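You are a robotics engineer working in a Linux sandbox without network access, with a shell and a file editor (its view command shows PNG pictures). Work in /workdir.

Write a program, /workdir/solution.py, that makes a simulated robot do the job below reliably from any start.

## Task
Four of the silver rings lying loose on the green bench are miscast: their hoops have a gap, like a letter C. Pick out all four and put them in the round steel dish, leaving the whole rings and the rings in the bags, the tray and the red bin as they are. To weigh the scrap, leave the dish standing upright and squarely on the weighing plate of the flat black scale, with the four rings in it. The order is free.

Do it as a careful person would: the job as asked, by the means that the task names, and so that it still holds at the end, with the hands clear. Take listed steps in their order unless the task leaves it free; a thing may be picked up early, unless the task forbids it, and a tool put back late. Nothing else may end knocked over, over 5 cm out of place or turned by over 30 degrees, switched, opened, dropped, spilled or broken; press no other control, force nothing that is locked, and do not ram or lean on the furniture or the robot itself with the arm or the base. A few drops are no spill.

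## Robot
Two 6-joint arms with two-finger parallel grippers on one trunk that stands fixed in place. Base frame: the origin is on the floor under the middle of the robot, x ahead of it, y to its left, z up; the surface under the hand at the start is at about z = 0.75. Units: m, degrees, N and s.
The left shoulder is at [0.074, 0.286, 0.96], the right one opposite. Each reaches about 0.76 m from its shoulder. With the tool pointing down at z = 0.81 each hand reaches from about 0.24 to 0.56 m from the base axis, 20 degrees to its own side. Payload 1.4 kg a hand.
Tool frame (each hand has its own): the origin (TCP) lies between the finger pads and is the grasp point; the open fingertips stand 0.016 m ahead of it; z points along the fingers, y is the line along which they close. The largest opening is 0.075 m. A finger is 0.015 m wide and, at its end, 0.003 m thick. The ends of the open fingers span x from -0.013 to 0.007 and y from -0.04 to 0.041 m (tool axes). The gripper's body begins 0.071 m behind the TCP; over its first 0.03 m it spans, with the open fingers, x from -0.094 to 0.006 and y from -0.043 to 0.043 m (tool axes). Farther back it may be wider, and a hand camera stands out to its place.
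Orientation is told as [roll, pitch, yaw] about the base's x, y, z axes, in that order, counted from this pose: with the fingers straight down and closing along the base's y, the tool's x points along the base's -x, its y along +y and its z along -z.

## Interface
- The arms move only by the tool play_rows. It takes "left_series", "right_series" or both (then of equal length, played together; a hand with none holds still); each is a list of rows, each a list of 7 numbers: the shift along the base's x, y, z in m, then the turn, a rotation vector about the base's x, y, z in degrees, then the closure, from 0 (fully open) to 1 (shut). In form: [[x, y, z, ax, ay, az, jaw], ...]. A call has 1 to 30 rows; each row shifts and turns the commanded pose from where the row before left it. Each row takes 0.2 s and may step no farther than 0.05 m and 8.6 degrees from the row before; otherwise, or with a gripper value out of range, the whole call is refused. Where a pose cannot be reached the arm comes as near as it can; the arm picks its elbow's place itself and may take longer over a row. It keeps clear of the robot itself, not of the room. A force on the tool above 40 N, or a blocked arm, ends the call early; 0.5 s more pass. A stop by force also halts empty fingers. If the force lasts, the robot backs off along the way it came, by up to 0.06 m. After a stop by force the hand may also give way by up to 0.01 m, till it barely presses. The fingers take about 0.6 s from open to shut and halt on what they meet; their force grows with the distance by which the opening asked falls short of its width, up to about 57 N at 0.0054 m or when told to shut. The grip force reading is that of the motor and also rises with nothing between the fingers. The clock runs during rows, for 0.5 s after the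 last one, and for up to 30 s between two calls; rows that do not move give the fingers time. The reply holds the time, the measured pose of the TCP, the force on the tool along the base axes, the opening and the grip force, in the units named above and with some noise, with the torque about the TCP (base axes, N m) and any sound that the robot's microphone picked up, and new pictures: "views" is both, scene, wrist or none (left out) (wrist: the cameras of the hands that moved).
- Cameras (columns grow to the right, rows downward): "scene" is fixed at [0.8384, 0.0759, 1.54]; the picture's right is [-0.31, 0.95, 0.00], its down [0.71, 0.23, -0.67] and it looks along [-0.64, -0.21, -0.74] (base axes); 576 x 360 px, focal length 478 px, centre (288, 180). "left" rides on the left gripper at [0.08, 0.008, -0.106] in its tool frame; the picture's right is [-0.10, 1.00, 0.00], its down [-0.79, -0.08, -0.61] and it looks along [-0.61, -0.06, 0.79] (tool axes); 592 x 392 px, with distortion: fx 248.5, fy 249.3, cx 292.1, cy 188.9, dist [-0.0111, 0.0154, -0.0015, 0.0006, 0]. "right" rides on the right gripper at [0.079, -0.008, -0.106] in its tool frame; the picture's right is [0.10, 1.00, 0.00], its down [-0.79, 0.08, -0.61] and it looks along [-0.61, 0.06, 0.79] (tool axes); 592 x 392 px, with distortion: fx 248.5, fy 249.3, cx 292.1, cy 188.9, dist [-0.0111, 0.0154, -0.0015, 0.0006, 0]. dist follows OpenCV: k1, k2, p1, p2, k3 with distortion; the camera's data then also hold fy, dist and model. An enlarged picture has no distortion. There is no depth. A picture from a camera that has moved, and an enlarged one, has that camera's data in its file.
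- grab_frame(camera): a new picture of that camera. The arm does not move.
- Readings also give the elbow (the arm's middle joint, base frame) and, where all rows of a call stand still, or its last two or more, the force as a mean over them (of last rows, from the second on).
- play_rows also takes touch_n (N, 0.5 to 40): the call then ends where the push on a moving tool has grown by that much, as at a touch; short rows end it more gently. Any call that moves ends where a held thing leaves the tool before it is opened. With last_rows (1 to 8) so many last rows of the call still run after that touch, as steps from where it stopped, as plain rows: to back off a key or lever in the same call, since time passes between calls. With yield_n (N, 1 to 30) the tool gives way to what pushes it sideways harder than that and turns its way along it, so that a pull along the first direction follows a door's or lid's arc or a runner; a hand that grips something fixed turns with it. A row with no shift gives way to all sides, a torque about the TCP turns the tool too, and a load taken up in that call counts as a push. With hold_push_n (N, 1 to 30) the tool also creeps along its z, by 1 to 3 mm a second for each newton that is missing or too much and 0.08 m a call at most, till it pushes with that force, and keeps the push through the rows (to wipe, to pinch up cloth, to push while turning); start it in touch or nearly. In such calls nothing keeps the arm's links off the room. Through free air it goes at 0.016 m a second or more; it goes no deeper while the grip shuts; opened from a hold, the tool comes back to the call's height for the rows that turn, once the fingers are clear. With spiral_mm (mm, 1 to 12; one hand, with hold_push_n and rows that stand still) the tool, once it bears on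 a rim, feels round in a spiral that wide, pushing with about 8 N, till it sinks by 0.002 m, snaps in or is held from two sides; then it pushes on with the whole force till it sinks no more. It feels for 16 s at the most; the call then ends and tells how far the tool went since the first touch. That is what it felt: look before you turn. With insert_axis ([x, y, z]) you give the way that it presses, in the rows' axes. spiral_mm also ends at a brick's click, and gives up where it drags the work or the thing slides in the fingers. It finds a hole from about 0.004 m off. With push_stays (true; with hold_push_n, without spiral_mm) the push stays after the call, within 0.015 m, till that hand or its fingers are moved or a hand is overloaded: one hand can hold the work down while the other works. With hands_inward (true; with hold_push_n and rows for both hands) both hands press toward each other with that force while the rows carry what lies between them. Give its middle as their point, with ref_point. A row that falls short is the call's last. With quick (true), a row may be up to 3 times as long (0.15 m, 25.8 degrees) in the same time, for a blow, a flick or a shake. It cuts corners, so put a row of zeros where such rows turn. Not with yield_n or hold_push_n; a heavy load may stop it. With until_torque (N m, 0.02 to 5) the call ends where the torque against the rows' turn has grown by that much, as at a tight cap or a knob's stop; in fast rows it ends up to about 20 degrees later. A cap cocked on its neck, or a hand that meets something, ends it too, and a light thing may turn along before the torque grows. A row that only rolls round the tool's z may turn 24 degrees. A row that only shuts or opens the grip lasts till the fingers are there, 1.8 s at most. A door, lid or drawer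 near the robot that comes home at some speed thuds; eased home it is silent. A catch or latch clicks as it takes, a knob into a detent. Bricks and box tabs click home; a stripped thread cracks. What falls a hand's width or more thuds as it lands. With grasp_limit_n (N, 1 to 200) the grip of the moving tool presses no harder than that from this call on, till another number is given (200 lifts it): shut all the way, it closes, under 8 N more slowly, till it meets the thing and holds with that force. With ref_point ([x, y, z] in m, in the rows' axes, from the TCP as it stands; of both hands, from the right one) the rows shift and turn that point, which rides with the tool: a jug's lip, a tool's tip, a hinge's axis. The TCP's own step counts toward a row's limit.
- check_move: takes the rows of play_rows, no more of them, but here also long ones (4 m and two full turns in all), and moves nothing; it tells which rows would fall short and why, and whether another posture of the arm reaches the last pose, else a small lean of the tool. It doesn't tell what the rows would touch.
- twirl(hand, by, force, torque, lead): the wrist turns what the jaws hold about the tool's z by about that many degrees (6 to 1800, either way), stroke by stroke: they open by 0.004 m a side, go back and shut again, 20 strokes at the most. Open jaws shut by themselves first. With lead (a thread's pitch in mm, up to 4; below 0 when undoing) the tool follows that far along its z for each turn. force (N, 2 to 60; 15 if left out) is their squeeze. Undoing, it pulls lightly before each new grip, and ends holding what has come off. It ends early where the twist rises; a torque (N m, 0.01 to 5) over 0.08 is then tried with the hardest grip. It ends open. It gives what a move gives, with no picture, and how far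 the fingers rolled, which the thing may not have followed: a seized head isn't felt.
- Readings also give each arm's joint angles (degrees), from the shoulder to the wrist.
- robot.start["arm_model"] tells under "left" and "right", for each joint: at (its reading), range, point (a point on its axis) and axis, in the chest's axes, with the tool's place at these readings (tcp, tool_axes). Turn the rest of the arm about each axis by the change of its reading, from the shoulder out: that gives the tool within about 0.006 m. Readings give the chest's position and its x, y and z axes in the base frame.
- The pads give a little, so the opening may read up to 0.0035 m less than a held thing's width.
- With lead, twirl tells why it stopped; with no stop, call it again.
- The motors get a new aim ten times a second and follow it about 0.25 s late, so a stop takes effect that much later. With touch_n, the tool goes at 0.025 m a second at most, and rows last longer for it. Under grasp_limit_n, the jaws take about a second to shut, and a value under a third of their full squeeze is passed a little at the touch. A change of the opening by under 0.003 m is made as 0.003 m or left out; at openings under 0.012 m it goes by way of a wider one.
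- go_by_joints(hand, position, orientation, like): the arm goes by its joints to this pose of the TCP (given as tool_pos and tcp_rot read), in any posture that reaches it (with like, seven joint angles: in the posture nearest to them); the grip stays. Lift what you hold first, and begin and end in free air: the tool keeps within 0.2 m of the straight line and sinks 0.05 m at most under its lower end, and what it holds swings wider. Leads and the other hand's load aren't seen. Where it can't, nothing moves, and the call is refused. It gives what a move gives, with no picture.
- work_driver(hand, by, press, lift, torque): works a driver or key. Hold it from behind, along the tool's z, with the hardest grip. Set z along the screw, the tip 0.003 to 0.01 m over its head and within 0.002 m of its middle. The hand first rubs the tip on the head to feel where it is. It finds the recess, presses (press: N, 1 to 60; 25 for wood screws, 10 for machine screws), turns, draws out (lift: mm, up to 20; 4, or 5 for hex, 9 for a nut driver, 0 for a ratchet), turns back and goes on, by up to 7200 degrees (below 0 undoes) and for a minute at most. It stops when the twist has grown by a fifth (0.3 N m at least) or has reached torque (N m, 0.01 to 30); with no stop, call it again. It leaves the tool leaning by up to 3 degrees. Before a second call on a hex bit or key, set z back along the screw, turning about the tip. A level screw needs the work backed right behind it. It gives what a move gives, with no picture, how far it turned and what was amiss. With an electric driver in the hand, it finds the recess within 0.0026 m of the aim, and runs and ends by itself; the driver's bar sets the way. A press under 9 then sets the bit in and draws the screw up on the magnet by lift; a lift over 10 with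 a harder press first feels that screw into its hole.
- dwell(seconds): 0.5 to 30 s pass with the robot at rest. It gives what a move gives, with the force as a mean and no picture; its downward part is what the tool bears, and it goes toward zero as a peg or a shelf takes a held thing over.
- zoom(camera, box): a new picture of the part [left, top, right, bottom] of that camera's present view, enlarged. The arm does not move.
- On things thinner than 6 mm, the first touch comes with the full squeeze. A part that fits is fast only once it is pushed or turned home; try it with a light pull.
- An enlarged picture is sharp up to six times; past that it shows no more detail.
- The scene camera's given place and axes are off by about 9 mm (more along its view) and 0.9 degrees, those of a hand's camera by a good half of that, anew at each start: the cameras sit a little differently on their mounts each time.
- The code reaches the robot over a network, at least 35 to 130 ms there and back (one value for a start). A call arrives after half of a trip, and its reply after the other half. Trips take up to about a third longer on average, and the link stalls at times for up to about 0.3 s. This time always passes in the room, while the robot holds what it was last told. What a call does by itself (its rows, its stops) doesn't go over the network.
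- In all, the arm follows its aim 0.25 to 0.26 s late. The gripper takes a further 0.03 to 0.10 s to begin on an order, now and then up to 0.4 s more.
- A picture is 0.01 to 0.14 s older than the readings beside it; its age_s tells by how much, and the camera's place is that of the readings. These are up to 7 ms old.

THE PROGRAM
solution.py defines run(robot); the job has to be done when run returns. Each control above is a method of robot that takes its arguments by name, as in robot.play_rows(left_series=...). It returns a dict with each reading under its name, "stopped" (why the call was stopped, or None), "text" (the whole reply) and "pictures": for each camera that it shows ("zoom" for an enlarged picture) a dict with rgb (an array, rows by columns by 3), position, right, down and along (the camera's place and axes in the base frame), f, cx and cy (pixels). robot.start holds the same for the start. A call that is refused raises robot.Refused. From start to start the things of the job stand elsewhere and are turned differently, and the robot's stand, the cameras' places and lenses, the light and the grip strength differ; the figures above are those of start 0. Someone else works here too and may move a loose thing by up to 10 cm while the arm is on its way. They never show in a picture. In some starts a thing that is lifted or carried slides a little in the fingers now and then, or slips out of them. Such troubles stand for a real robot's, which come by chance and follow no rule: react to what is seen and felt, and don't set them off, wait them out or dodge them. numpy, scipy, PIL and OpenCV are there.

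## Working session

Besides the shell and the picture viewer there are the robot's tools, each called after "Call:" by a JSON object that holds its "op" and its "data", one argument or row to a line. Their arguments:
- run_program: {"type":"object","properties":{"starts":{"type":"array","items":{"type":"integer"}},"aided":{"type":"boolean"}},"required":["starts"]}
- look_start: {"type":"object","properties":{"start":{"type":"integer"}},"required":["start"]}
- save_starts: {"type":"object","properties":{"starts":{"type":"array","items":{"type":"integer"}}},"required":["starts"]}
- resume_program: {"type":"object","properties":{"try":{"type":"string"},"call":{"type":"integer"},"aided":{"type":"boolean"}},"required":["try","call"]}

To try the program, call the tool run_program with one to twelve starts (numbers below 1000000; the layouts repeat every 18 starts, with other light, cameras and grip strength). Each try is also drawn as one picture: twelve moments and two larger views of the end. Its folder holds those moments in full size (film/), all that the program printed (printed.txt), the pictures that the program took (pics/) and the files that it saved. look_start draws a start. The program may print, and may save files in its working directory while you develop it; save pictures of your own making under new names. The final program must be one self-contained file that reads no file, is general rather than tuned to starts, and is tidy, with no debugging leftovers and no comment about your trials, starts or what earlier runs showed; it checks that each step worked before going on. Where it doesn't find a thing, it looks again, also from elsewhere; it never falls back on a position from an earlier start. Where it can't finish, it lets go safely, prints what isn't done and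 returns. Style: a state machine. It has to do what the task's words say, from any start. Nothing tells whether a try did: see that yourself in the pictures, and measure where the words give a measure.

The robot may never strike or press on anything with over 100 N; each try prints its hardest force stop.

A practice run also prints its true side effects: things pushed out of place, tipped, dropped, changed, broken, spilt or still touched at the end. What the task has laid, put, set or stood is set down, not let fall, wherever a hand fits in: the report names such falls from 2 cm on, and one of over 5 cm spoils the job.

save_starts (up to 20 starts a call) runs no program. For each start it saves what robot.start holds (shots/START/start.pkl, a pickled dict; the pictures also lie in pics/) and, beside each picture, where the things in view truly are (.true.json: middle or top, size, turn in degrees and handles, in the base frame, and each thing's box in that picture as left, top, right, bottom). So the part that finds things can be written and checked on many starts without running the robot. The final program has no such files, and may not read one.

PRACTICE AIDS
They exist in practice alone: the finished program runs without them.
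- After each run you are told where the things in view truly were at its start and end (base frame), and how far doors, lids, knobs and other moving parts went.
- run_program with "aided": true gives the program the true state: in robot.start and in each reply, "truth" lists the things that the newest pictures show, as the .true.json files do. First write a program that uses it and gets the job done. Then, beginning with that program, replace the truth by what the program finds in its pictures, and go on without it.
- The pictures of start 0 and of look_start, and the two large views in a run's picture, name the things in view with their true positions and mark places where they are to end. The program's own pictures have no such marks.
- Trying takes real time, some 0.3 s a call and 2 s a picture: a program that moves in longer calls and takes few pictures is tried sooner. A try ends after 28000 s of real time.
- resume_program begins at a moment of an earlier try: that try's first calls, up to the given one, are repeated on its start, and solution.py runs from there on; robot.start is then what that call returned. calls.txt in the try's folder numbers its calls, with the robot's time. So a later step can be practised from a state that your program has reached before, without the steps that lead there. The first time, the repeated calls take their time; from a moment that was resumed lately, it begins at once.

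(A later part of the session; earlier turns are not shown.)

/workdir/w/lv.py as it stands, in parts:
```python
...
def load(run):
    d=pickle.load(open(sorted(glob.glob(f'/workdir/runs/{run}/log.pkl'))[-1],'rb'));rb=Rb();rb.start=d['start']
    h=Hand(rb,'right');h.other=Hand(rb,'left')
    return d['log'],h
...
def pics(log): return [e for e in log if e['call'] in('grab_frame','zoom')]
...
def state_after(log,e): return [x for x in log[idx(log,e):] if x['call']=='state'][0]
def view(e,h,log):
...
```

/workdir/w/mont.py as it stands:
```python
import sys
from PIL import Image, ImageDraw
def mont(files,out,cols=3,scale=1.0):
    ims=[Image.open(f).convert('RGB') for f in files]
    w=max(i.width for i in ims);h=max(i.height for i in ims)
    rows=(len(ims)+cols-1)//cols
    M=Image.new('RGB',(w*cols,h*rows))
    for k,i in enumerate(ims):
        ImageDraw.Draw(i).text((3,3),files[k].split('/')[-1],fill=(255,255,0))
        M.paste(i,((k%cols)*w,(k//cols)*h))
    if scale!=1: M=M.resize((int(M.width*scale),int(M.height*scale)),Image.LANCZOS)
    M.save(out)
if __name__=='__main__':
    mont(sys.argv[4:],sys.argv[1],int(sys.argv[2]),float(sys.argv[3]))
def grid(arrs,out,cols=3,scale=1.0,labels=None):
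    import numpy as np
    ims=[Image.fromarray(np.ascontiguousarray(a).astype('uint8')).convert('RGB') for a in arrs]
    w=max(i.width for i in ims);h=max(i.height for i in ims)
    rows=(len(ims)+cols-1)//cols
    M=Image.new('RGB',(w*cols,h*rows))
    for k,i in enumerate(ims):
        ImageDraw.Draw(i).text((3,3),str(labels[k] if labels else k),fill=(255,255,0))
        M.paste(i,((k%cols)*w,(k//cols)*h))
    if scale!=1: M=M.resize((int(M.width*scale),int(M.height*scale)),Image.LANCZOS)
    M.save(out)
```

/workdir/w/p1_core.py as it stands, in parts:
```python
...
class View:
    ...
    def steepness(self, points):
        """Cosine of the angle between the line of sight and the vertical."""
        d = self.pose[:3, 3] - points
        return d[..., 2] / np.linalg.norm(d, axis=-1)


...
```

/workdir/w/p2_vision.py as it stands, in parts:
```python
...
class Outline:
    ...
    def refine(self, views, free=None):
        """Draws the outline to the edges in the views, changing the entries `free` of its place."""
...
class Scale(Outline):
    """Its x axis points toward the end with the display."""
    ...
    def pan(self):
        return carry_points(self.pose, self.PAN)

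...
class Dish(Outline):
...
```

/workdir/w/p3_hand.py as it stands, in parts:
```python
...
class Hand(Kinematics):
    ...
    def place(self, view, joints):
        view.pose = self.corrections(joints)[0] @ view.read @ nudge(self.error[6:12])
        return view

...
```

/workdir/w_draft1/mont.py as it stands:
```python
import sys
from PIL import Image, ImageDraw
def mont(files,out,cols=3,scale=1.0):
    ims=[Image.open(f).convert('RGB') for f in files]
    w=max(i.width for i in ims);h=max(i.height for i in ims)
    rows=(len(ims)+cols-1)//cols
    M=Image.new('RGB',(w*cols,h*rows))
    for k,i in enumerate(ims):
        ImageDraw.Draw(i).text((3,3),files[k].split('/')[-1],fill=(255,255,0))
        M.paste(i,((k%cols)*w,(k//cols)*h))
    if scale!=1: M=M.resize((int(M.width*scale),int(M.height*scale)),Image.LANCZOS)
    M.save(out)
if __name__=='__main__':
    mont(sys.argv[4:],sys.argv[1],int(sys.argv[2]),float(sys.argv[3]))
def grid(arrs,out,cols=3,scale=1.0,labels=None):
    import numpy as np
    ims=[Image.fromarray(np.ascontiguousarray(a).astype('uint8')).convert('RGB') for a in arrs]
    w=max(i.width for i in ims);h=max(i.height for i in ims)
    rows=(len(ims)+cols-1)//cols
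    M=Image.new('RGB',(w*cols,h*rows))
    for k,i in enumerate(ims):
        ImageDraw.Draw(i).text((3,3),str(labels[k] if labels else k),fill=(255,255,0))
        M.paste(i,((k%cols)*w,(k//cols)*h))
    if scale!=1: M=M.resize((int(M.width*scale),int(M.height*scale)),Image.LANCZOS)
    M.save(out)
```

```bash
cd /workdir/w; cat p5_job.py | head -420
```

```text
# ---------------------------------------------------------------- planning

def lowest(pose, opening):
    return carry_points(pose, gripper_points(opening))[:, 2].min()


def raised(pose, height):
    return backed(pose, pose[2, 3] + height)


def standing(axes, xy, z, opening):
    """The tool pose with the fingers' ends above xy and their lowest corner at the height z."""
    pose = frame(axes, level(xy, 0.0) - axes @ [-0.001, 0, TIP - 0.003])
    return shifted(pose, [0, 0, z - lowest(pose, opening)])


def room(points, dish=None, scale=None, rings=()):
    """The distance from each set of points to the robot's trunk and the things named; below 0 inside."""
    def gap(beside, above):
        inside = np.minimum(np.maximum(beside, above), 0)
        return (np.hypot(np.maximum(beside, 0), np.maximum(above, 0)) + inside).min(-1)

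    gaps = [gap(points[..., 0] - TRUNK_FRONT, abs(points[..., 2] - np.mean(TRUNK_Z)) - np.ptp(TRUNK_Z) / 2)]
    if dish:
        own = dish.own(points)
        inset = np.interp(own[..., 2], [-dish.DEPTH, 0], [dish.RIM - dish.FLOOR, 0])
        gaps.append(gap(abs(dish.outside(own[..., :2]) + inset) - 0.002, own[..., 2]))
    if scale:
        own = scale.own(points)
        gaps.append(gap(scale.outside(own[..., :2]) - 0.002, own[..., 2]))
    gaps += [gap(distance(points[..., :2], ring) - 0.012, points[..., 2] - BENCH_Z - Ring.HEIGHT) for ring in rings]
    return np.min(gaps, axis=0)


def crowding(poses, opening, *things):
    """A cost for coming down to each pose with little room for the gripper."""
    own = np.concatenate([gripper_points(opening) - [0, 0, back] for back in np.linspace(0, 0.045, 4)])
    gaps = room(np.array([carry_points(pose, own) for pose in poses]), *things)
    return 12 * np.maximum(1 - gaps / 0.015, 0) ** 2 + BARRED * (gaps < 0.002)


def screening(hand, poses, point, *things):
    """A cost for each pose from which the trunk or a thing is in the way of a look at a point."""
    lines = np.array([np.linspace(point, (pose @ hand.mount)[:3, 3], 40)[1:] for pose in poses])
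    return 14 * np.maximum(1 - room(lines, *things) / 0.02, 0) ** 2


def cheapest(hand, poses, costs, rise=0.0):
    """The reachable pose of least cost, with that cost; strained joints and long ways count too."""
    joints, short = hand.solve(poses)
    if rise:
        short = np.maximum(short, hand.solve([raised(pose, rise) for pose in poses])[1])
    strain = np.maximum(1 - np.minimum(joints - hand.low, hand.high - joints) / 8, 0) ** 2
    costs = costs + 2 * strain.sum(1) + (abs(joints - hand.joints).max(1) / 200) ** 2 + BARRED * (short > 5e-4)
    if costs.min() >= BARRED:
        raise OutOfReach("no free pose is in reach")
    return poses[costs.argmin()], costs.min()


def plan_look(hand, point, span, dish, scale, roll=None):
    """A pose that has the hand's camera above a point, at the distance `span`."""
    out = bearing(point[:2] - hand.shoulder)
    poses, costs = [], []
    for twist in range(-100, 101, 20):
        for lean, toward in [(0, 0), (10, out), (20, out), (30, out), (12, 180), (24, 180)]:
            axes = attitude(out + twist, lean, toward)
            sight = axes @ turn([0, -15, 0])[:, 2]
            poses.append(frame(axes, point - span * sight - axes @ hand.mount[:3, 3]))
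            costs.append((np.degrees(np.arccos(-sight[2])) / 15) ** 2 + (0 if roll is None else abs(twist - roll) / 30))
    aside = [thing if thing.beside(point[:2]) > 0 else None for thing in (dish, scale)]
    return cheapest(hand, poses, costs + crowding(poses, FULL_OPENING) + screening(hand, poses, point, *aside))[0]


def plan_pinch(hand, ring, opening, dish, scale, others):
    """A pose with the fingertips on the bench on both sides of a ring, best across its gap's axis."""
    choices = np.array([(twist, lean) for twist in range(0, 360, 10) for lean in (-25, -17, -9, 0, 9, 17, 25, 30)])
    poses = [standing(attitude(ring.yaw + twist, lean, ring.yaw + twist), ring.xy, BENCH_Z, opening)
             for twist, lean in choices]
    costs = ((wrap(choices[:, 0], 180) / 22) ** 2 + (choices[:, 1] / 15) ** 2
             + crowding(poses, opening, dish, scale, others)
             + screening(hand, [raised(pose, HOVER) for pose in poses], level(ring.xy, BENCH_Z + Ring.MIDDLE), dish) / 4)
    return cheapest(hand, poses, costs, dish.place[2] + CLEARANCE - BENCH_Z)[0]


def plan_lay(hand, opening, dish, taken):
    """A pose with the fingertips just above a free place of the dish's floor."""
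    out = bearing(dish.xy - hand.shoulder)
    floor = dish.place[2] - dish.DEPTH
    choices = [(0.028 * heading(way), twist, lean)
               for way in range(0, 360, 30) for twist in range(-90, 91, 30) for lean in (0, 10, 20, 28, 35, 42)]
    poses = [standing(attitude(out + twist, lean, out), dish.xy + place, floor + 0.003, opening)
             for place, twist, lean in choices]
    costs = [(lean / 20) ** 2 * (1 + abs(twist) / 90) + 15 * max([1 - distance(place, other) / 0.038 for other in taken] + [0])
             for place, twist, lean in choices]
    return cheapest(hand, poses, costs + crowding(poses, opening, dish), dish.DEPTH + CLEARANCE)[0]


def plan_shift(hand, dish, scale):
    """Poses with the dish's wall between the fingers: where it stands, and on the weighing plate."""
    def best_grip(top, side, rise):
        out = bearing(hand.shoulder - top[:2, 3])
        poses, costs = [], []
        for way in range(-90, 91, 10):
            axes = attitude(out + way + side * 90, dish.FLARE, out + way + 180)
            rim = level((dish.RIM - 0.001) * heading(out + way), 0.0)
            poses.append(top @ frame(axes, rim - axes @ [-0.005, 0, TIP - 0.019]))
            costs.append((way / 60) ** 2)
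        return cheapest(hand, poses, costs + crowding(poses, RIM_OPENING, None, scale), rise)

    plans, weighing = [], frame(np.eye(3), scale.pan + [0, 0, dish.HEIGHT])
    for side in (-1, 1):
        try:
            plans.append((best_grip(dish.pose, side, 0.035), best_grip(weighing, side, 0.02)))
        except OutOfReach:
            continue
    if not plans:
        raise OutOfReach("the dish cannot be taken to the scale")
    pick, put = min(plans, key=lambda plan: plan[0][1] + plan[1][1])
    return pick[0], put[0]


# ---------------------------------------------------------------- the job

class Job:
    """A state machine: each state is a method that returns the next one.
    The dish goes onto the scale while it is empty, so that nothing can spill from it."""

    RINGS = 4
    MOST_TROUBLES, MOST_SEARCHES, MOST_SHIFTS = 14, 3, 6
    CENTRED = 0.006
    ROLLS = (None, None, 60, -60)       # the side from which a ring is inspected, search by search
    # For the right hand; position, then yaw, lean and the lean's bearing.
    PARK = ([0.24, -0.36, 0.99], (0, 0, 0))
    SURVEY = (([0.27, -0.19, 0.93], (0, 14, 180)), ([0.26, 0.02, 0.91], (0, 20, 140)), ([0.27, -0.02, 0.88], (80, 0, 0)),
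              ([0.36, -0.16, 0.87], (100, 15, 200)), ([0.39, 0.04, 0.95], (5, 17, 45)), ([0.41, -0.15, 0.95], (-20, 0, 0)))

    def __init__(self, robot):
        self.robot = robot
        self.hand, self.idle = Hand(robot, "right"), Hand(robot, "left")
        self.calibration, self.dish, self.scale = None, Dish(), Scale()
        self.spots, self.passed, self.laid = [], [], []     # places to inspect, inspected, taken in the dish
        self.way = []                                       # the poses through which a held thing has come
        self.ring = self.grasp = self.target = None
        self.weighed = False
        self.released = self.searches = self.shifts = self.troubles = 0

    def run(self):
        state = self.map_bench
        while state:
            try:
                state = state()
            except (Trouble, self.robot.Refused) as trouble:
                print(f"{state.__name__}: {trouble}")
                self.troubles += 1
                if self.troubles > self.MOST_TROUBLES:
                    state = self.finish
                else:
                    state = self.change_hands if isinstance(trouble, OutOfReach) else self.recover

    # ------------------------------------------------------------ looking

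    def post(self, hand, position, angles):
        side = 1 if hand.name == "right" else -1
        return frame(attitude(*np.multiply(angles, [side, 1, side])), np.multiply(position, [1, side, 1]))

    def scene(self):
        view = View(self.robot.grab_frame(camera="scene")["pictures"]["scene"])
        if self.calibration:
            view.pose = self.calibration.scene.pose
        return view

    def calibrate(self, view, joints, reaches):
        pairs = self.calibration.locate(self.hand.place(view, joints), reaches)
        if pairs:
            self.calibration.add(self.hand, joints, view, pairs)
            self.calibration.refit()
        self.hand.place(view, joints)
        return bool(pairs)

    def look(self):
        view = self.hand.picture()
        self.calibrate(view, self.hand.joints, (8,))
        self.note_spots(view)
        return view

    def look_at(self, point, span, roll=None):
        self.hand.travel(plan_look(self.hand, point, span, self.dish, self.scale, roll))
        return self.look()

    def note_spots(self, view):
        for spot in ring_spots(view):
            if (all(distance(spot, known) > 0.02 for known in self.spots + self.passed)
                    and min(self.dish.beside(spot), self.scale.beside(spot)) > 0):
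                self.spots.append(spot)

    def forget(self, spot):
        self.spots = [other for other in self.spots if distance(other, spot) > 0.02]

    def ring_near(self, view, xy):
        return Ring(self.hand.close_up(view, level(xy, BENCH_Z + Ring.MIDDLE), 0.03), xy)

    def track(self, thing, *views):
        """Makes sure that the dish or the scale is still about where it was, and returns its shift."""
        before = thing.xy
        if thing.refine(views).support < 0.25 or distance(before, thing.xy) > 0.02:
            raise Trouble(f"the {type(thing).__name__.lower()} is not where it was")
        return level(thing.xy - before, 0.0)

    # ------------------------------------------------------------ holding

    def take(self, force):
        self.hand.set_jaws(0.0, grasp_limit_n=force)
        self.check_hold()
        self.way = [self.grasp]

    def check_hold(self):
        if self.hand.is_empty():
            raise Trouble("nothing is in the fingers")

    def bring(self, goal, pace, tolerance=None):
        """Takes what the hand holds to a pose."""
        self.hand.move(goal, pace=pace, rest=2)
        self.check_hold()
        if tolerance:
            self.hand.settle(goal, tolerance)
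        self.way.append(goal)

    def let_go(self):
        """Takes back what has not got to its place, opens the fingers a little and draws back."""
        hand, way, self.way = self.hand, self.way, []
        if way and not hand.is_empty():
            hand.move(*way[::-1], pace=0.01, rest=2)
        hand.load = 0.0
        if hand.closure == 1:
            hand.set_jaws(hand.width + 0.012)
        hand.rise()

    # ------------------------------------------------------------ states: taking stock

    def map_bench(self):
        for hand in (self.idle, self.hand):
            hand.travel(self.post(hand, *self.PARK))
        self.calibration = self.calibration or Calibration(self.scene())
        return self.survey

    def survey(self):
        """Looks over the bench, each time from somewhat other places."""
        hand, shots = self.hand, []
        offset = 0.03 * (self.searches > 0) * level(heading(120 * self.searches + 90), 0.3)
        self.searches += 1
        poses = np.array([self.post(hand, position + offset, angles) for position, angles in self.SURVEY])
        for pose in poses[hand.solve(poses)[1] < 0.01]:
            hand.travel(pose)
            shots.append((hand.picture(), hand.joints))
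        hand.measure_tips([view for view, _ in shots])
        missed = [shot for shot in shots if not self.calibrate(*shot, (30, 6))]
        missed = [shot for shot in missed if not self.calibrate(*shot, (30, 6))]
        if len(missed) > len(shots) - 3:
            raise Trouble("the bench's pattern is not recognised")
        hand.travel(self.post(hand, *self.PARK))
        views = [hand.place(*shot) for shot in shots] + [self.scene()]
        if min(self.dish.find(views).support, self.scale.find(views).support) < 0.4:
            raise Trouble("the dish or the scale is not found")
        self.spots, self.passed = [], []
        for view in views:
            self.note_spots(view)
        return self.size_up

    def size_up(self):
        """Looks at the scale and sees whether the dish stands on the middle of its plate."""
        dish, scale, self.weighed = self.dish, self.scale, False
        view = self.look_at(scale.place[:3], 0.39)
        self.track(scale, view)
        if distance(dish.xy, scale.pan[:2]) < 0.03:
            self.track(dish, view)
        self.weighed = distance(dish.place[:3], scale.pan + [0, 0, dish.HEIGHT]) < self.CENTRED
        return self.count if self.weighed or self.shifts >= self.MOST_SHIFTS else self.grip_dish

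    def count(self):
        """Counts the rings in the dish; the bench is searched while some are missing."""
        dish = self.dish
        view = self.look_at(dish.place[:3], 0.3)
        self.track(dish, view)
        self.laid = dish.contents(self.hand.close_up(view, dish.place[:3] - [0, 0, 0.02], 0.075))
        if len(self.laid) >= self.RINGS and (self.released >= self.RINGS or not self.spots):
            return self.finish
        if self.spots:
            return self.inspect
        return self.survey if self.searches < self.MOST_SEARCHES else self.finish

    # ------------------------------------------------------------ states: the dish

    def grip_dish(self):
        hand = self.hand
        self.grasp, self.target = plan_shift(hand, self.dish, self.scale)
        hand.travel(raised(self.grasp, 0.035), RIM_OPENING)
        self.grasp = shifted(self.grasp, self.track(self.dish, self.look()))
        for height, tolerance in ((0.025, 0.003), (0.0, 0.0015)):
            hand.move(raised(self.grasp, height), pace=0.012)
            hand.settle(raised(self.grasp, height), tolerance)
        self.take(200)
        return self.shift_dish

    def shift_dish(self):
        hand, dish = self.hand, self.dish
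        self.shifts += 1
        grip = np.linalg.inv(dish.pose) @ self.grasp
        hand.load, hand.load_point = dish.WEIGHT, carry_points(np.linalg.inv(grip), np.array([0, 0, -dish.DEPTH]))
        self.bring(shifted(grip, level(dish.xy, self.scale.pan[2] + dish.HEIGHT + 0.02)), 0.008, 0.003)
        self.bring(shifted(self.target, [0, 0, 0.02]), 0.015, 0.003)
        return self.set_down

    def set_down(self):
        self.bring(self.target, 0.005)
        self.hand.load, self.way = 0.0, []
        self.hand.move(self.target, pace=0.005, rest=2)
        self.let_go()
        self.dish.place = np.r_[self.scale.pan + [0, 0, Dish.HEIGHT], 0, 0, 0]
        return self.size_up

    # ------------------------------------------------------------ states: a ring

    def inspect(self):
        """Looks closely at the nearest thing that may be a ring."""
        if not self.spots:
            return self.size_up
        spot = min(self.spots, key=lambda xy: xy[0])
        try:
            view = self.look_at(level(spot, BENCH_Z + Ring.MIDDLE), 0.22, self.ROLLS[self.searches % len(self.ROLLS)])
        except OutOfReach:
            self.forget(spot)
            self.passed.append(spot)
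            return self.inspect
        self.forget(spot)
        spot = min(ring_spots(view) + [spot], key=lambda xy: distance(xy, spot) or 0.02)
        self.ring = self.ring_near(view, spot)
        if self.ring.miscast:
            return self.approach
        self.passed.append(spot)
        return self.inspect

    def approach(self):
        """Hovers over the ring and makes sure that it is still there and has a gap."""
        hand, ring = self.hand, self.ring
        opening = 2 * ring.radius + 0.018
        self.forget(ring.xy)
        plan_lay(hand, opening, self.dish, self.laid)
        self.grasp = plan_pinch(hand, ring, opening, self.dish, self.scale, self.spots + self.passed)
        hand.travel(raised(self.grasp, HOVER), opening)
        self.ring = self.ring_near(self.look(), ring.xy)
        self.forget(ring.xy)
        if not (self.ring.miscast or self.ring.matches(ring)):
            return self.inspect
        self.grasp = shifted(self.grasp, level(self.ring.xy - ring.xy, 0.0))
        return self.pinch

    def pinch(self):
        hand = self.hand
        for height, tolerance in ((0.018, 0.0025), (0.003, 0.0015)):
            goal = raised(self.grasp, height)
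            hand.move(goal, pace=0.01)
            hand.settle(goal, tolerance)
        hand.touch_down(goal)
        self.take(20)
        return self.carry

    def carry(self):
        """Brings the ring over the dish, a little higher than the rim, and makes sure where the dish is."""
        hand, dish = self.hand, self.dish
        self.bring(raised(self.grasp, dish.place[2] + CLEARANCE - BENCH_Z), 0.015, 0.004)
        self.target = plan_lay(hand, hand.width + 0.012, dish, self.laid)
        self.bring(raised(self.target, dish.DEPTH + CLEARANCE), 0.025)
        self.target = shifted(self.target, self.track(dish, self.look(), self.scene()))
        return self.lay

    def lay(self):
        self.bring(raised(self.target, 0.012), 0.012, 0.003)
        self.bring(self.target, 0.008)
        self.way, self.searches, self.released = [], 0, self.released + 1
        self.laid.append(carry_points(self.target, np.array([0, 0, TIP]))[:2] - self.dish.xy)
        self.let_go()
        return self.size_up if len(self.laid) >= self.RINGS else self.inspect

    # ------------------------------------------------------------ states: trouble and the end

    def recover(self):
        self.let_go()
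        return self.survey if self.calibration else self.map_bench

    def change_hands(self):
        self.let_go()
        self.hand, self.idle = self.idle, self.hand
        self.searches = 0
        return self.map_bench

    def finish(self):
        for step in (self.let_go, lambda: self.hand.travel(self.post(self.hand, *self.PARK))):
            try:
                step()
            except (Trouble, self.robot.Refused) as trouble:
                print(f"finish: {trouble}")
        if len(self.laid) < self.RINGS:
            print(f"Not done: only {len(self.laid)} of the {self.RINGS} miscast rings are seen in the dish.")
        if not self.weighed:
            print("Not done: the dish does not stand squarely on the weighing plate.")
```

```bash
cd /workdir/w; cat p5_job.py | tail -n +421; cat x_debug.py
```

```text
import pickle, time, traceback
LOG = []
np.set_printoptions(precision=1, suppress=True, linewidth=170)
class Spy:
    def __init__(s, robot): s.r = robot; s.start = robot.start; s.Refused = robot.Refused; s.n = 0; s.job = None; s.state = ''; s.clock = 0
    def __getattr__(s, name):
        def call(**kw):
            r = getattr(s.r, name)(**kw); s.n += 1; s.clock = r.get('clock', s.clock)
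            e = dict(n=s.n, call=name, state=s.state, kw=kw, reply=r)
            if s.job: e.update(hand=s.job.hand.name, error=s.job.hand.error.copy(), command=s.job.hand.command.copy(), joints=s.job.hand.joints.copy(), width=s.job.hand.width)
            LOG.append(e)
            odd = [k + ': ' + str(v) for k, v in r.items() if 'reach' in k or 'sound' in k or 'heard' in k]
            if r.get('stopped') or odd: note('   ! %d %s %s %s' % (s.n, s.state, str(r.get('stopped'))[:150], [o[:150] for o in odd]))
            return r
        return call
NOTES = []
def note(t): NOTES.append(t)
def run(robot):
    spy = Spy(robot); job = Job(spy); spy.job = job; seq = []
    def wrapped(name):
        f = getattr(job, name)
        def g(*a):
            spy.state = name; extra = ''
            try: nxt = f(*a)
            except Exception as ex:
                note('%d %s RAISED %s' % (spy.n, name, str(ex)[:120])); seq.append(name[:3].upper()); raise
            finally:
                LOG.append(dict(call='state', state=name, dish=job.dish.place.copy(), scale=job.scale.place.copy(), ring=job.ring and job.ring.place.copy(), grasp=job.grasp, target=job.target, scene=job.calibration and job.calibration.scene.pose))
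            h = job.hand
            if name in ('inspect', 'approach') and job.ring is not None: r = job.ring; extra = '%s y%.0f r%.1f f%.2f %s %s' % ((r.xy * 1e3).round(1), r.yaw, r.radius * 1e3, r.fit, (r.dbg * 100).astype(int), r.miscast)
            if name == 'survey': extra = 'dish %s %.2f scale %s %.1f %.2f spots %s mount %s' % (job.dish.place * [1e3, 1e3, 1e3, 1, 1, 1], job.dish.support, job.scale.xy * 1e3, wrap(job.scale.place[5]), job.scale.support, (np.array(job.spots) * 1e3).round().astype(int).tolist(), h.error[6:9] * 1e3)
            if name == 'pinch': extra = 'w %.1f lean %.0f rel %.0f' % (h.width * 1e3, np.degrees(np.arccos(min(1,-job.grasp[2, 2]))), wrap(bearing(job.grasp[:2, 1]) - 90 - job.ring.yaw, 180))
            if name in ('carry', 'grip_dish'): extra = 'w %.1f dish %s %.2f lean %.0f' % (h.width * 1e3, job.dish.place[:3] * 1e3, job.dish.support, np.degrees(np.arccos(min(1, -job.target[2, 2]))))
            if name == 'count': extra = 'dish %s %.2f scores %s' % (job.dish.place[:3] * 1e3, job.dish.support, (np.array(job.dish.dbg[2]) * 100).astype(int))
            if name == 'size_up': extra = 'off %s dish %.2f scale %.2f' % ((job.dish.place[:3] - job.scale.pan - [0, 0, .042]) * 1e3, job.dish.support, job.scale.support)
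            note('%d %.0fs %s %s' % (spy.n, spy.clock, name, extra)); seq.append(name[:3])
            return nxt
        g.__name__ = name
        setattr(job, name, g)
    for name in STATES: wrapped(name)
    try: job.run()
    except Exception: print(traceback.format_exc()[-600:])
    print(' '.join(seq).replace('ins app pin car lay', 'R'), '| %d calls %.0f s' % (spy.n, spy.clock))
    open('notes.txt', 'w').write('\n'.join(NOTES) + '\n')
    pickle.dump(dict(log=LOG, start=robot.start), open('log.pkl', 'wb'))
STATES = ['map_bench', 'survey', 'inspect', 'count', 'approach', 'pinch', 'carry', 'lay', 'size_up', 'grip_dish', 'shift_dish', 'set_down', 'recover', 'change_hands', 'finish']
```

```bash
cd /workdir/runs/013; ls; for d in *; do [ -d $d ] && ls $d; done | head -30; cat */notes.txt | head -5; cat /workdir/w/ov.py /workdir/w/lv.py; cat /workdir/w/t26.py
```

```text
pics
runs
shots
sol_010.py
solution.py
start0
w
w_draft1
w_draft2
002_start0
003_start1
003_start11
004_start0
004_start1
004_start12
004_start5
004_start7
005_start2
006_start2
007_start0
007_start2
007_start7
008_start18
008_start22
008_start23
008_start25
009_start21
009_start27
009_start31
009_start33
009_start34
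009_start41
010_start100
010_start101
010_start102
010_start103
010_start104
010_start105
010_start106
from lv import *
from PIL import Image
def overlay(run,ns,z=2,box=None):
    log,h=load(run);out=[]
    for e in pics(log):
        if e['n'] in ns:
            v=view(e,h,log);s=state_after(log,e);im=cv2.resize(v.rgb.astype(np.uint8),None,fx=z,fy=z,interpolation=cv2.INTER_CUBIC)
            for T,key,c in((Dish,'dish',(255,0,0)),(Scale,'scale',(255,255,0))):
                t=T();t.place=s[key]
                for p in v.project(carry_points(t.pose,level(t.points,0.0))): cv2.circle(im,tuple(((p+.5)*z).astype(int)),1,c,-1)
            m=((v.project(s['dish'][:3])+.5)*z).astype(int);w,hh=box or (300,220)
            m=np.clip(m,[w,hh],np.array(im.shape[1::-1])-[w,hh]);im=im[m[1]-hh:m[1]+hh,m[0]-w:m[0]+w].copy()
            cv2.putText(im,'%d %s'%(e['n'],e['state']),(4,14),0,.5,(255,255,0));out.append(im)
    return out
if __name__=='__main__':
    ims=[]
    for run,ns in zip(sys.argv[1::2],sys.argv[2::2]): ims+=overlay(run,eval(ns))
    while len(ims)%3: ims.append(ims[0]*0)
    Image.fromarray(np.concatenate([np.concatenate(ims[i:i+3],1) for i in range(0,len(ims),3)])).save('a.png')
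import pickle,sys,glob
from lib import *
from mont import grid
np.set_printoptions(precision=1,suppress=True,linewidth=200)
class Rb: pass
def load(run):
    d=pickle.load(open(sorted(glob.glob(f'/workdir/runs/{run}/log.pkl'))[-1],'rb'));rb=Rb();rb.start=d['start']
    h=Hand(rb,'right');h.other=Hand(rb,'left')
    return d['log'],h
def pic(e): return list(e['reply']['pictures'].values())[0]
def pics(log): return [e for e in log if e['call'] in('grab_frame','zoom')]
def idx(log,e): return [i for i,x in enumerate(log) if x is e][0]
def state_after(log,e): return [x for x in log[idx(log,e):] if x['call']=='state'][0]
def view(e,h,log):
    if e.get('hand')=='left': h=h.other
    v=View(pic(e));h.error=e['error']
    later=[x for x in log if x.get('n',0)>e['n'] and x.get('hand')==e.get('hand')]
    if later and e['state']!='survey': h.error=later[0]['error']
    if e['state']=='survey': h.error=([x for x in later if x['state']!='survey']+[e])[0]['error']
    if e['kw']['camera']=='scene':
        v.pose=state_after(log,e)['scene'];return v
    if e['call']=='grab_frame': v.hide(carry_points(v.read@np.linalg.inv(h.mount),gripper_points(e['width'])[:-4]))
    return h.place(v,e['joints'])
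def truth(log,e,name):
    for x in log[:idx(log,e)+1][::-1]:
        for t in x.get('reply',{}).get('truth',None) or []:
            if t['name']==name: return t
if __name__=='__main__':
    log,h=load(sys.argv[1]);P=pics(log)
    if len(sys.argv)>2 and sys.argv[2]=='moves':
        a,b=int(sys.argv[3]),int(sys.argv[4])
        for e in log:
            if a<=e.get('n',-1)<=b and e['call']=='play_rows':
                k=h.other if e.get('hand')=='left' else h
                r=e['reply'];k.error=e['error'];k.note(r);p=k.pose
                print(e['n'],e['state'],len(e['kw'].get(k.name+'_series',[])),'pos',p[:3,3]*1e3,'low %.1f'%(lowest(p,k.width)*1e3),'q-c',k.joints-e['command'],'F',np.array(r[k.name+'_ft_force']),'w %.1f g %.0f'%(k.width*1e3,r[k.name+'_grip_force']),r['stopped'] or '')
    else:
        if len(sys.argv)>2: ns=eval(sys.argv[2]);P=[e for e in P if e['n'] in ns]
        cols=int(sys.argv[3]) if len(sys.argv)>3 else 3
        grid([pic(e)['rgb'] for e in P],'/workdir/w/a.png',cols,min(1,3/cols),['%d %s'%(e['n'],e['state']) for e in P])
from lv import *
for run in sys.argv[1:]:
    log,h=load(run)
    S=[e for e in log if e['call']=='state']
    for i,s in enumerate(S):
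        if s['state']=='set_down':
            nx=[x for x in S[i:] if x['state']=='size_up']
            if not nx: continue
            n=nx[0];pan=carry_points(nudge(s['scale']),Scale.PAN)[:2];pan2=carry_points(nudge(n['scale']),Scale.PAN)[:2]
            u=pan-s['target'][:2,3];u/=np.linalg.norm(u);w=np.array([-u[1],u[0]])
            m=(n['dish'][:2]-pan2)*1e3
            d=truth(log,n,'steel dish') or [t for x in log[:idx(log,n)][::-1] for t in x.get('reply',{}).get('truth',None) or [] if 'dish' in t['name']][:1]
            p=truth(log,n,'bench scale pan')
            if d and p:
                d=d[0] if isinstance(d,list) else d
                t=(np.array(d['centre'][:2])-np.array(p.get('centre',p.get('top')))[:2])*1e3
            else: t=np.full(2,np.nan)
            print(run,'dir %.0f'%bearing(u),'seen',np.array([m@u,m@w]),'true',np.array([t@u,t@w]),'scale moved',(pan2-pan)*1e3, p and p.get('size'))bash: cd: /workdir/runs/013: No such file or directory
cat: '*/notes.txt': No such file or directory
```

```bash
cd /workdir/runs; ls | tail -30; cat 013_start115/notes.txt; cat 013_start113/notes.txt; ls 013_start113
```

```text
007_start2
007_start7
008_start18
008_start22
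008_start23
008_start25
009_start21
009_start27
009_start31
009_start33
009_start34
009_start41
010_start100
010_start101
010_start102
010_start103
010_start104
010_start105
010_start106
010_start107
010_start108
010_start109
011_start101
012_start101
013_start101
013_start113
013_start115
013_start118
013_start126
013_start127
3 7s map_bench 
18 45s survey dish [547.8  -8.6 792.    0.    0.    0. ] 1.00 scale [519.1 185.3] -0.6 0.84 spots [[225, 80], [439, -52], [439, -115], [428, -196], [429, 74]] mount [-1.6  3.9  0.5]
21 58s size_up off [  41.8 -192.2  -18. ] dish 1.00 scale 0.65
28 72s grip_dish w 5.3 dish [556.9  -6.6 792. ] 0.43 lean 17
32 85s shift_dish 
36 95s set_down 
38 98s size_up off [0.1 1.8 0. ] dish 0.52 scale 0.43
41 101s count dish [505.  183.2 810. ] 0.56 scores [26]
45 112s inspect [221.6  74.3] y57 r8.3 f0.40 [45 98 16 18] True
49 120s approach [222.5  74.4] y58 r8.4 f0.44 [45 98 13 15] True
55 133s pinch w 17.1 lean 9 rel -1
59 143s carry w 17.1 dish [504.9 180.3 810. ] 0.67 lean 35
63 154s lay 
66 158s inspect [ 430.4 -200.9] y17 r9.0 f0.35 [ 45  70 101 102] False
69 165s inspect [431.   70.4] y239 r10.9 f0.38 [46 96  0  2] True
73 174s approach [430.8  70. ] y240 r11.0 f0.35 [44 79 -3 -2] True
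81 189s pinch w 22.4 lean 17 rel 20
87 203s carry w 22.4 dish [504.3 178.7 810. ] 0.90 lean 42
92 216s lay 
95 221s inspect [443. -58.] y144 r9.3 f0.40 [47 97  8  9] True
99 228s approach [442.2 -57.1] y144 r9.3 f0.41 [46 95  4  6] True
103 237s pinch w 19.0 lean 0 rel 0
108 253s carry w 19.0 dish [503.1 178.3 810. ] 0.93 lean 42
112 265s lay 
115 269s inspect [ 439.2 -126.5] y126 r9.4 f0.38 [49 97  0  1] True
119 276s approach [ 439.9 -126.8] y126 r9.4 f0.40 [50 98 -5 -3] True
124 287s pinch w 19.3 lean 0 rel 0
130 311s carry w 19.3 dish [500.4 176.5 810. ] 0.80 lean 42
134 322s lay 
136 326s size_up off [-4.7 -7.2  0. ] dish 0.67 scale 0.69
142 337s grip_dish w 2.5 dish [504.4 175.4 810. ] 0.59 lean 17
148 348s shift_dish 
152 358s set_down 
154 361s size_up off [ 2.7 -5.1  0. ] dish 0.62 scale 0.71
157 364s count dish [508.9 175.5 810. ] 0.62 scores [86 85 80 74 57 35]
159 374s finish 
3 8s map_bench 
18 43s survey dish [513.6 -52.  792.    0.    0.    0. ] 1.00 scale [479.7 135.5] -0.2 0.94 spots [[272, -46], [296, 52], [173, 120], [389, -245], [422, -216], [630, 89]] mount [-2.3 -6.3  6.6]
21 57s size_up off [  49.6 -186.9  -18. ] dish 1.00 scale 0.64
27 70s grip_dish w 4.2 dish [520.  -47.9 792. ] 0.54 lean 17
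29 80s shift_dish 
33 90s set_down 
35 93s size_up off [-2.6  2.   0. ] dish 0.78 scale 0.50
38 96s count dish [462.  137.1 810. ] 0.79 scores [16]
42 108s inspect [167.7 117. ] y341 r8.3 f0.41 [47 96  1 13] True
46 115s approach [169.2 117.7] y-2 r8.2 f0.30 [ 44  94 105 105] False
50 123s inspect [270.7 -49.1] y308 r9.3 f0.43 [42 94  3  4] True
54 131s approach [269.8 -46.6] y309 r9.2 f0.45 [45 93 -2  0] True
59 142s pinch w 19.3 lean 0 rel -1
64 154s carry w 19.0 dish [459.5 136.  810. ] 0.64 lean 20
68 163s lay 
71 166s inspect [294.4  46.2] y72 r10.9 f0.41 [47 97  0  2] True
75 177s approach [294.4  46.9] y73 r10.8 f0.37 [51 95 -2  0] True
80 187s pinch w 22.1 lean 0 rel -0
84 196s carry w 22.1 dish [460.4 135.7 810. ] 0.84 lean 20
88 206s lay 
91 211s inspect [ 388.8 -247.9] y5 r8.4 f0.35 [ 44  76 105 105] False
94 215s inspect [ 420.8 -213.8] y301 r9.2 f0.41 [45 92  2  5] True
98 223s approach [ 419.8 -214.3] y301 r9.3 f0.45 [48 92 -1  1] True
102 233s pinch w 19.3 lean 0 rel 10
106 243s carry w 19.0 dish [460.  135.2 810. ] 0.78 lean 35
110 254s lay 
113 261s inspect [632.1  80.1] y145 r8.3 f0.30 [ 36   2  15 117] False
113 261s inspect [632.1  80.1] y145 r8.3 f0.30 [ 36   2  15 117] False
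113 261s inspect [632.1  80.1] y145 r8.3 f0.30 [ 36   2  15 117] False
115 265s size_up off [-2.4  1.3  0. ] dish 0.76 scale 0.51
118 268s count dish [458.6 135.2 810. ] 0.83 scores [82 79 78 40]
134 312s survey dish [460.1 133.2 810.    0.    0.    0. ] 0.78 scale [478.2 132.7] -0.9 0.80 spots [[176, 117], [389, -246]] mount [-0.9 -4.8  3.1]
137 326s size_up off [-2.7  1.4  0. ] dish 0.80 scale 0.53
140 329s count dish [459.7 134.3 810. ] 0.89 scores [82 80 79 39]
144 342s inspect [171.2 117. ] y342 r8.3 f0.40 [47 96  0  6] True
148 349s approach [172.6 117.2] y23 r7.8 f0.33 [ 45  70 102 104] False
152 357s inspect [ 389.  -250.7] y292 r8.4 f0.37 [ 44  81 105 106] False
152 357s inspect [ 389.  -250.7] y292 r8.4 f0.37 [ 44  81 105 106] False
155 367s size_up off [-3.1  1.4  0. ] dish 0.79 scale 0.52
158 370s count dish [460.  133.2 810. ] 0.84 scores [83 79 79 41]
174 413s survey dish [461.1 132.2 810.    0.    0.    0. ] 0.84 scale [478.6 130.6] -0.6 0.80 spots [[179, 116], [165, 32], [386, -244]] mount [-0.2 -2.7  1.4]
177 426s size_up off [-3.2  1.4  0. ] dish 0.80 scale 0.55
180 431s count dish [460.4 133.  810. ] 0.89 scores [82 80 80 39]
183 442s inspect [160.5  22.3] y265 r10.0 f0.15 [ 44  90 103 103] False
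186 452s inspect [173.9 117.4] y338 r8.2 f0.34 [46 96 83 84] False
190 464s inspect [ 390.3 -251.2] y63 r8.9 f0.34 [ 45  71 103 104] False
190 464s inspect [ 390.3 -251.2] y63 r8.9 f0.34 [ 45  71 103 104] False
192 471s size_up off [-3.5  1.3  0. ] dish 0.81 scale 0.54
195 474s count dish [460.6 132.9 810. ] 0.88 scores [83 79 78 39]
211 519s survey dish [461.5 132.  810.    0.    0.    0. ] 0.94 scale [479.5 131.4] -0.8 0.76 spots [[178, 116], [388, -238], [638, 74], [656, 99]] mount [-0.2 -2.1  0.8]
214 534s size_up off [-3.3  1.4  0. ] dish 0.82 scale 0.54
217 537s count dish [461.  132.5 810. ] 0.88 scores [83 80 79 37]
221 550s inspect [173.7 117. ] y336 r8.2 f0.35 [46 96 85 86] False
224 556s inspect [ 389.  -247.3] y321 r9.3 f0.36 [ 44  49 108 108] False
227 562s inspect [634.9  78.7] y287 r11.7 f0.30 [37 42 98 99] False
227 562s inspect [634.9  78.7] y287 r11.7 f0.30 [37 42 98 99] False
227 562s inspect [634.9  78.7] y287 r11.7 f0.30 [37 42 98 99] False
230 575s size_up off [-3.4  1.4  0. ] dish 0.82 scale 0.53
233 578s count dish [460.8 133.  810. ] 0.90 scores [81 81 80 38]
235 587s finish 
calls.txt
film
film.png
log.pkl
notes.txt
pics
printed.txt
solution.py
```

```bash
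cd /workdir/w; python3 ov.py 013_start115 '[24,38,136,138,154,156]'
```

```text
(no output)
```

View /workdir/w/a.png

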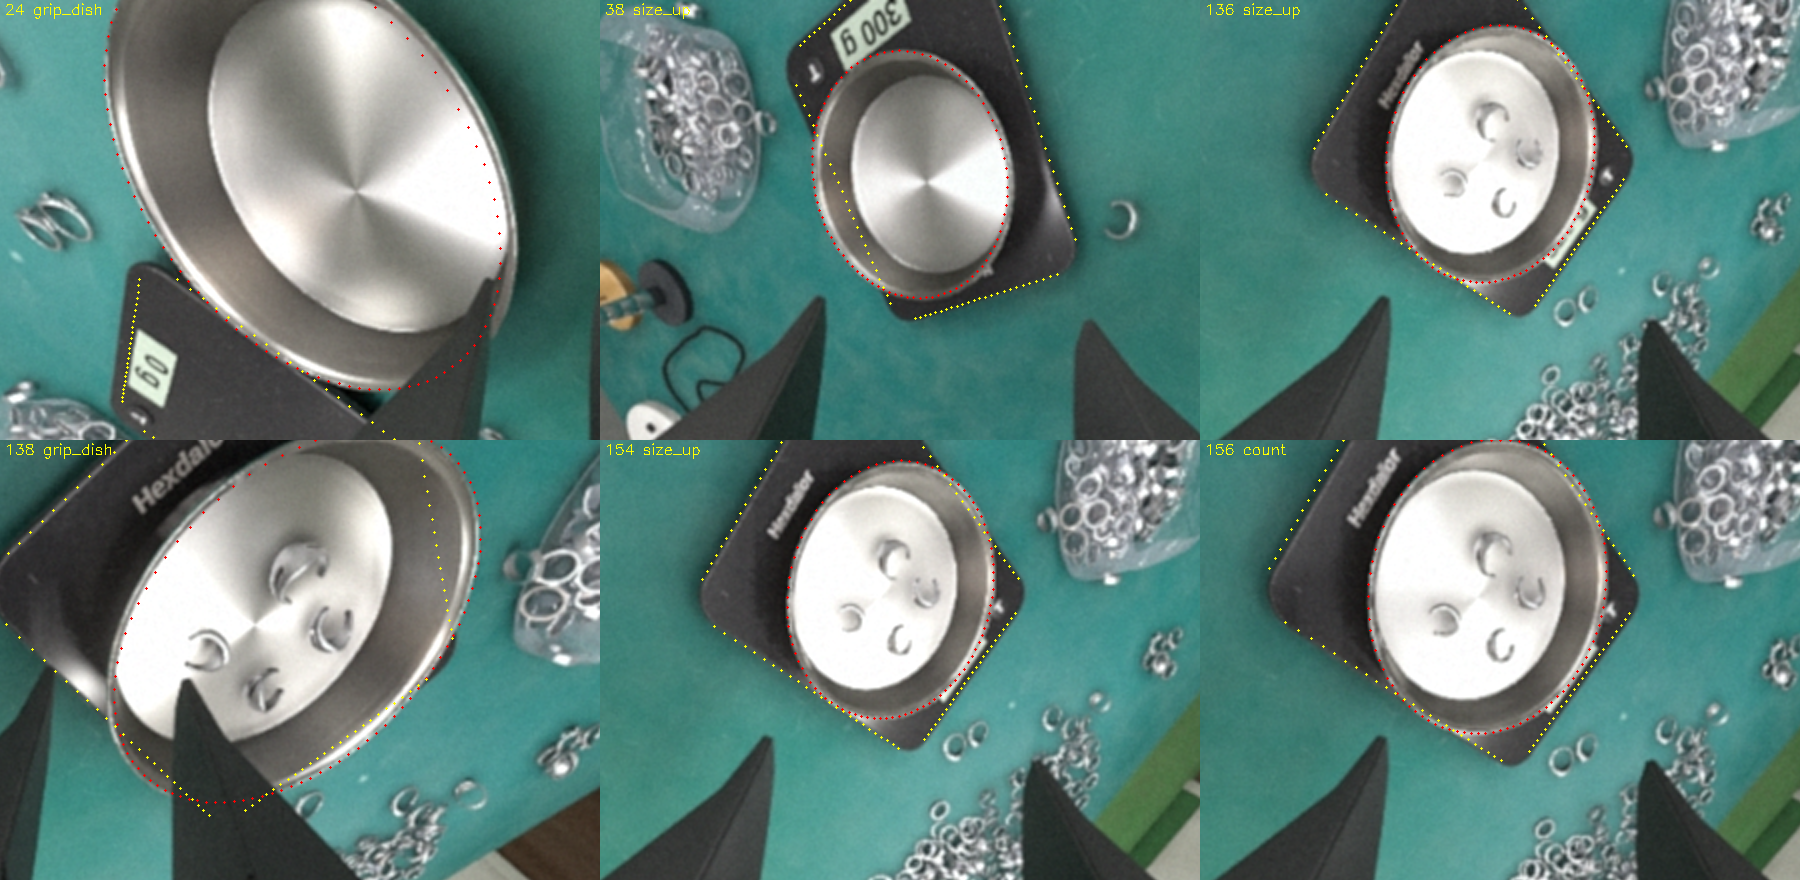

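```bash
cd /workdir/w; cat > t31.py <<'EOF'
from lv import *
for run in sys.argv[1:]:
    log,h=load(run);print(run)
    S=[e for e in log if e['call']=='state']
    ref=S[-1]['scene']
    for e in pics(log):
        if e['state'] in('carry','size_up','count','grip_dish') and e['call']=='grab_frame':
            v=view(e,h,log);s=state_after(log,e)
            if e['kw']['camera']=='scene': v.pose=ref
            d=Dish();d.place=s['dish'].copy();c=Scale();c.place=s['scale'].copy()
            d.refine([v]);c.refine([v]);xy=d.xy;sup=d.support
            d.refine([v],[0,1,2])
            print(e['n'],e['state'],e['kw']['camera'],'dish',xy*1e3,'%.2f'%sup,'free',d.place[:3]*1e3,'%.2f'%d.support,'pan',c.pan[:2]*1e3,'%.2f'%c.support,'off',(xy-c.pan[:2])*1e3,'ang %.0f'%np.degrees(np.arccos(v.steepness(d.place[:3]))))
EOF
python3 t31.py 013_start115 013_start118; cat ../runs/013_start115/printed.txt
```

```text
013_start115
21 size_up right dish [549.2 -10.2] 0.38 free [549.2 -10.5 794.3] 0.38 pan [505.9 183.6] 0.68 off [  43.3 -193.8] ang 14
24 grip_dish right dish [556.9  -6.6] 0.44 free [552.5 -13.7 797. ] 0.58 pan [506.  183.6] 0.00 off [  50.9 -190.1] ang 45
38 size_up right dish [507.4 184.8] 0.56 free [505.1 177.8 817.9] 0.84 pan [507.9 182.9] 0.45 off [-0.5  1.9] ang 34
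40 count right dish [505.  183.2] 0.56 free [504.8 178.8 815.3] 0.81 pan [505.7 183.1] 0.40 off [-0.7  0.1] ang 30
58 carry right dish [507.4 181. ] 0.27 free [507.2 180.8 810.2] 0.27 pan [505.9 181.7] 0.49 off [ 1.5 -0.6] ang 68
59 carry scene dish [504.6 179.3] 0.69 free [507.3 181.4 819. ] 0.82 pan [504.7 183.8] 0.40 off [-0.1 -4.4] ang 24
86 carry right dish [504.  179.1] 0.27 free [505.  179.7 809.2] 0.27 pan [503.1 182.3] 0.33 off [ 0.9 -3.3] ang 68
87 carry scene dish [504.6 179.2] 0.81 free [507.1 181.1 818. ] 0.83 pan [504.  183.7] 0.41 off [ 0.5 -4.5] ang 24
107 carry right dish [502.3 178.4] 0.33 free [502.6 179.6 808.9] 0.32 pan [504.  180.4] 0.48 off [-1.6 -2. ] ang 65
108 carry scene dish [503.9 178.9] 0.76 free [506.6 180.7 819.2] 0.77 pan [504.9 183.9] 0.39 off [-1. -5.] ang 24
129 carry right dish [498.6 176. ] 0.49 free [497.7 175.  813.3] 0.63 pan [501.7 184.5] 0.23 off [-3.1 -8.5] ang 49
130 carry scene dish [500.8 175.6] 0.77 free [503.3 177.4 818.8] 0.86 pan [504.8 184. ] 0.36 off [-4.  -8.4] ang 24
136 size_up right dish [502.2 173.8] 0.67 free [500.5 172.6 815.6] 0.73 pan [506.9 181. ] 0.73 off [-4.7 -7.2] ang 32
138 grip_dish right dish [504.4 175.4] 0.59 free [499.8 172.5 813.4] 0.69 pan [504.5 182.5] 0.23 off [-0.2 -7.1] ang 49
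154 size_up right dish [506.9 177.7] 0.62 free [504.4 175.2 817.7] 0.80 pan [504.2 182.9] 0.73 off [ 2.7 -5.2] ang 33
156 count right dish [508.9 175.5] 0.59 free [507.6 174.1 814.5] 0.74 pan [505.9 180.9] 0.59 off [ 3.  -5.5] ang 32
013_start118
21 size_up right dish [487.7 -66.9] 0.32 free [487.6 -66.9 790.2] 0.32 pan [461.5 177.8] 0.64 off [  26.2 -244.7] ang 13
24 grip_dish right dish [493.4 -65.9] 0.56 free [490.4 -70.2 795.1] 0.60 pan [461.5 177.8] 0.00 off [  31.8 -243.6] ang 47
38 size_up right dish [466.8 178.1] 0.73 free [466.5 173.8 815.2] 0.90 pan [464.7 177.5] 0.48 off [2.1 0.6] ang 35
40 count right dish [464.4 177.8] 0.80 free [464.5 175.4 813.2] 0.81 pan [461.9 178.2] 0.37 off [ 2.5 -0.4] ang 32
56 carry right dish [462.7 174.3] 0.44 free [463.  174.8 809.2] 0.44 pan [459.8 176. ] 0.55 off [ 2.9 -1.7] ang 62
57 carry scene dish [464.4 174. ] 0.74 free [466.6 173.2 816.8] 0.74 pan [464.  175.8] 0.53 off [ 0.4 -1.8] ang 23
76 carry right dish [463.4 173.8] 0.61 free [463.4 173.7 810.2] 0.61 pan [461.  174.8] 0.45 off [ 2.4 -1. ] ang 43
77 carry scene dish [464.4 174. ] 0.76 free [466.7 173.1 817.4] 0.78 pan [463.3 175.9] 0.57 off [ 1.1 -1.9] ang 23
97 carry right dish [462.3 173. ] 0.36 free [463.5 174.3 808.3] 0.36 pan [459.5 175.3] 0.37 off [ 2.8 -2.3] ang 65
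98 carry scene dish [464.4 173.9] 0.76 free [466.7 173.  817.3] 0.77 pan [463.4 175.9] 0.57 off [ 0.9 -2. ] ang 23
118 carry right dish [462.3 173.1] 0.31 free [463.8 175.1 807.5] 0.32 pan [460.1 175.4] 0.24 off [ 2.2 -2.3] ang 67
119 carry scene dish [464.5 173.9] 0.77 free [466.8 173.1 817.4] 0.78 pan [464.3 175.8] 0.51 off [ 0.2 -1.9] ang 23
126 size_up right dish [466.4 172.9] 0.64 free [463.5 169.4 818.1] 0.74 pan [461.9 174.8] 0.68 off [ 4.5 -1.9] ang 32
128 count right dish [466.2 172.2] 0.51 free [465.4 170.4 813.8] 0.58 pan [461.  174.9] 0.57 off [ 5.2 -2.8] ang 30
map sur siz gri shi set siz cou R ins R R R siz gri shi set siz cou fin | 159 calls 374 s
```

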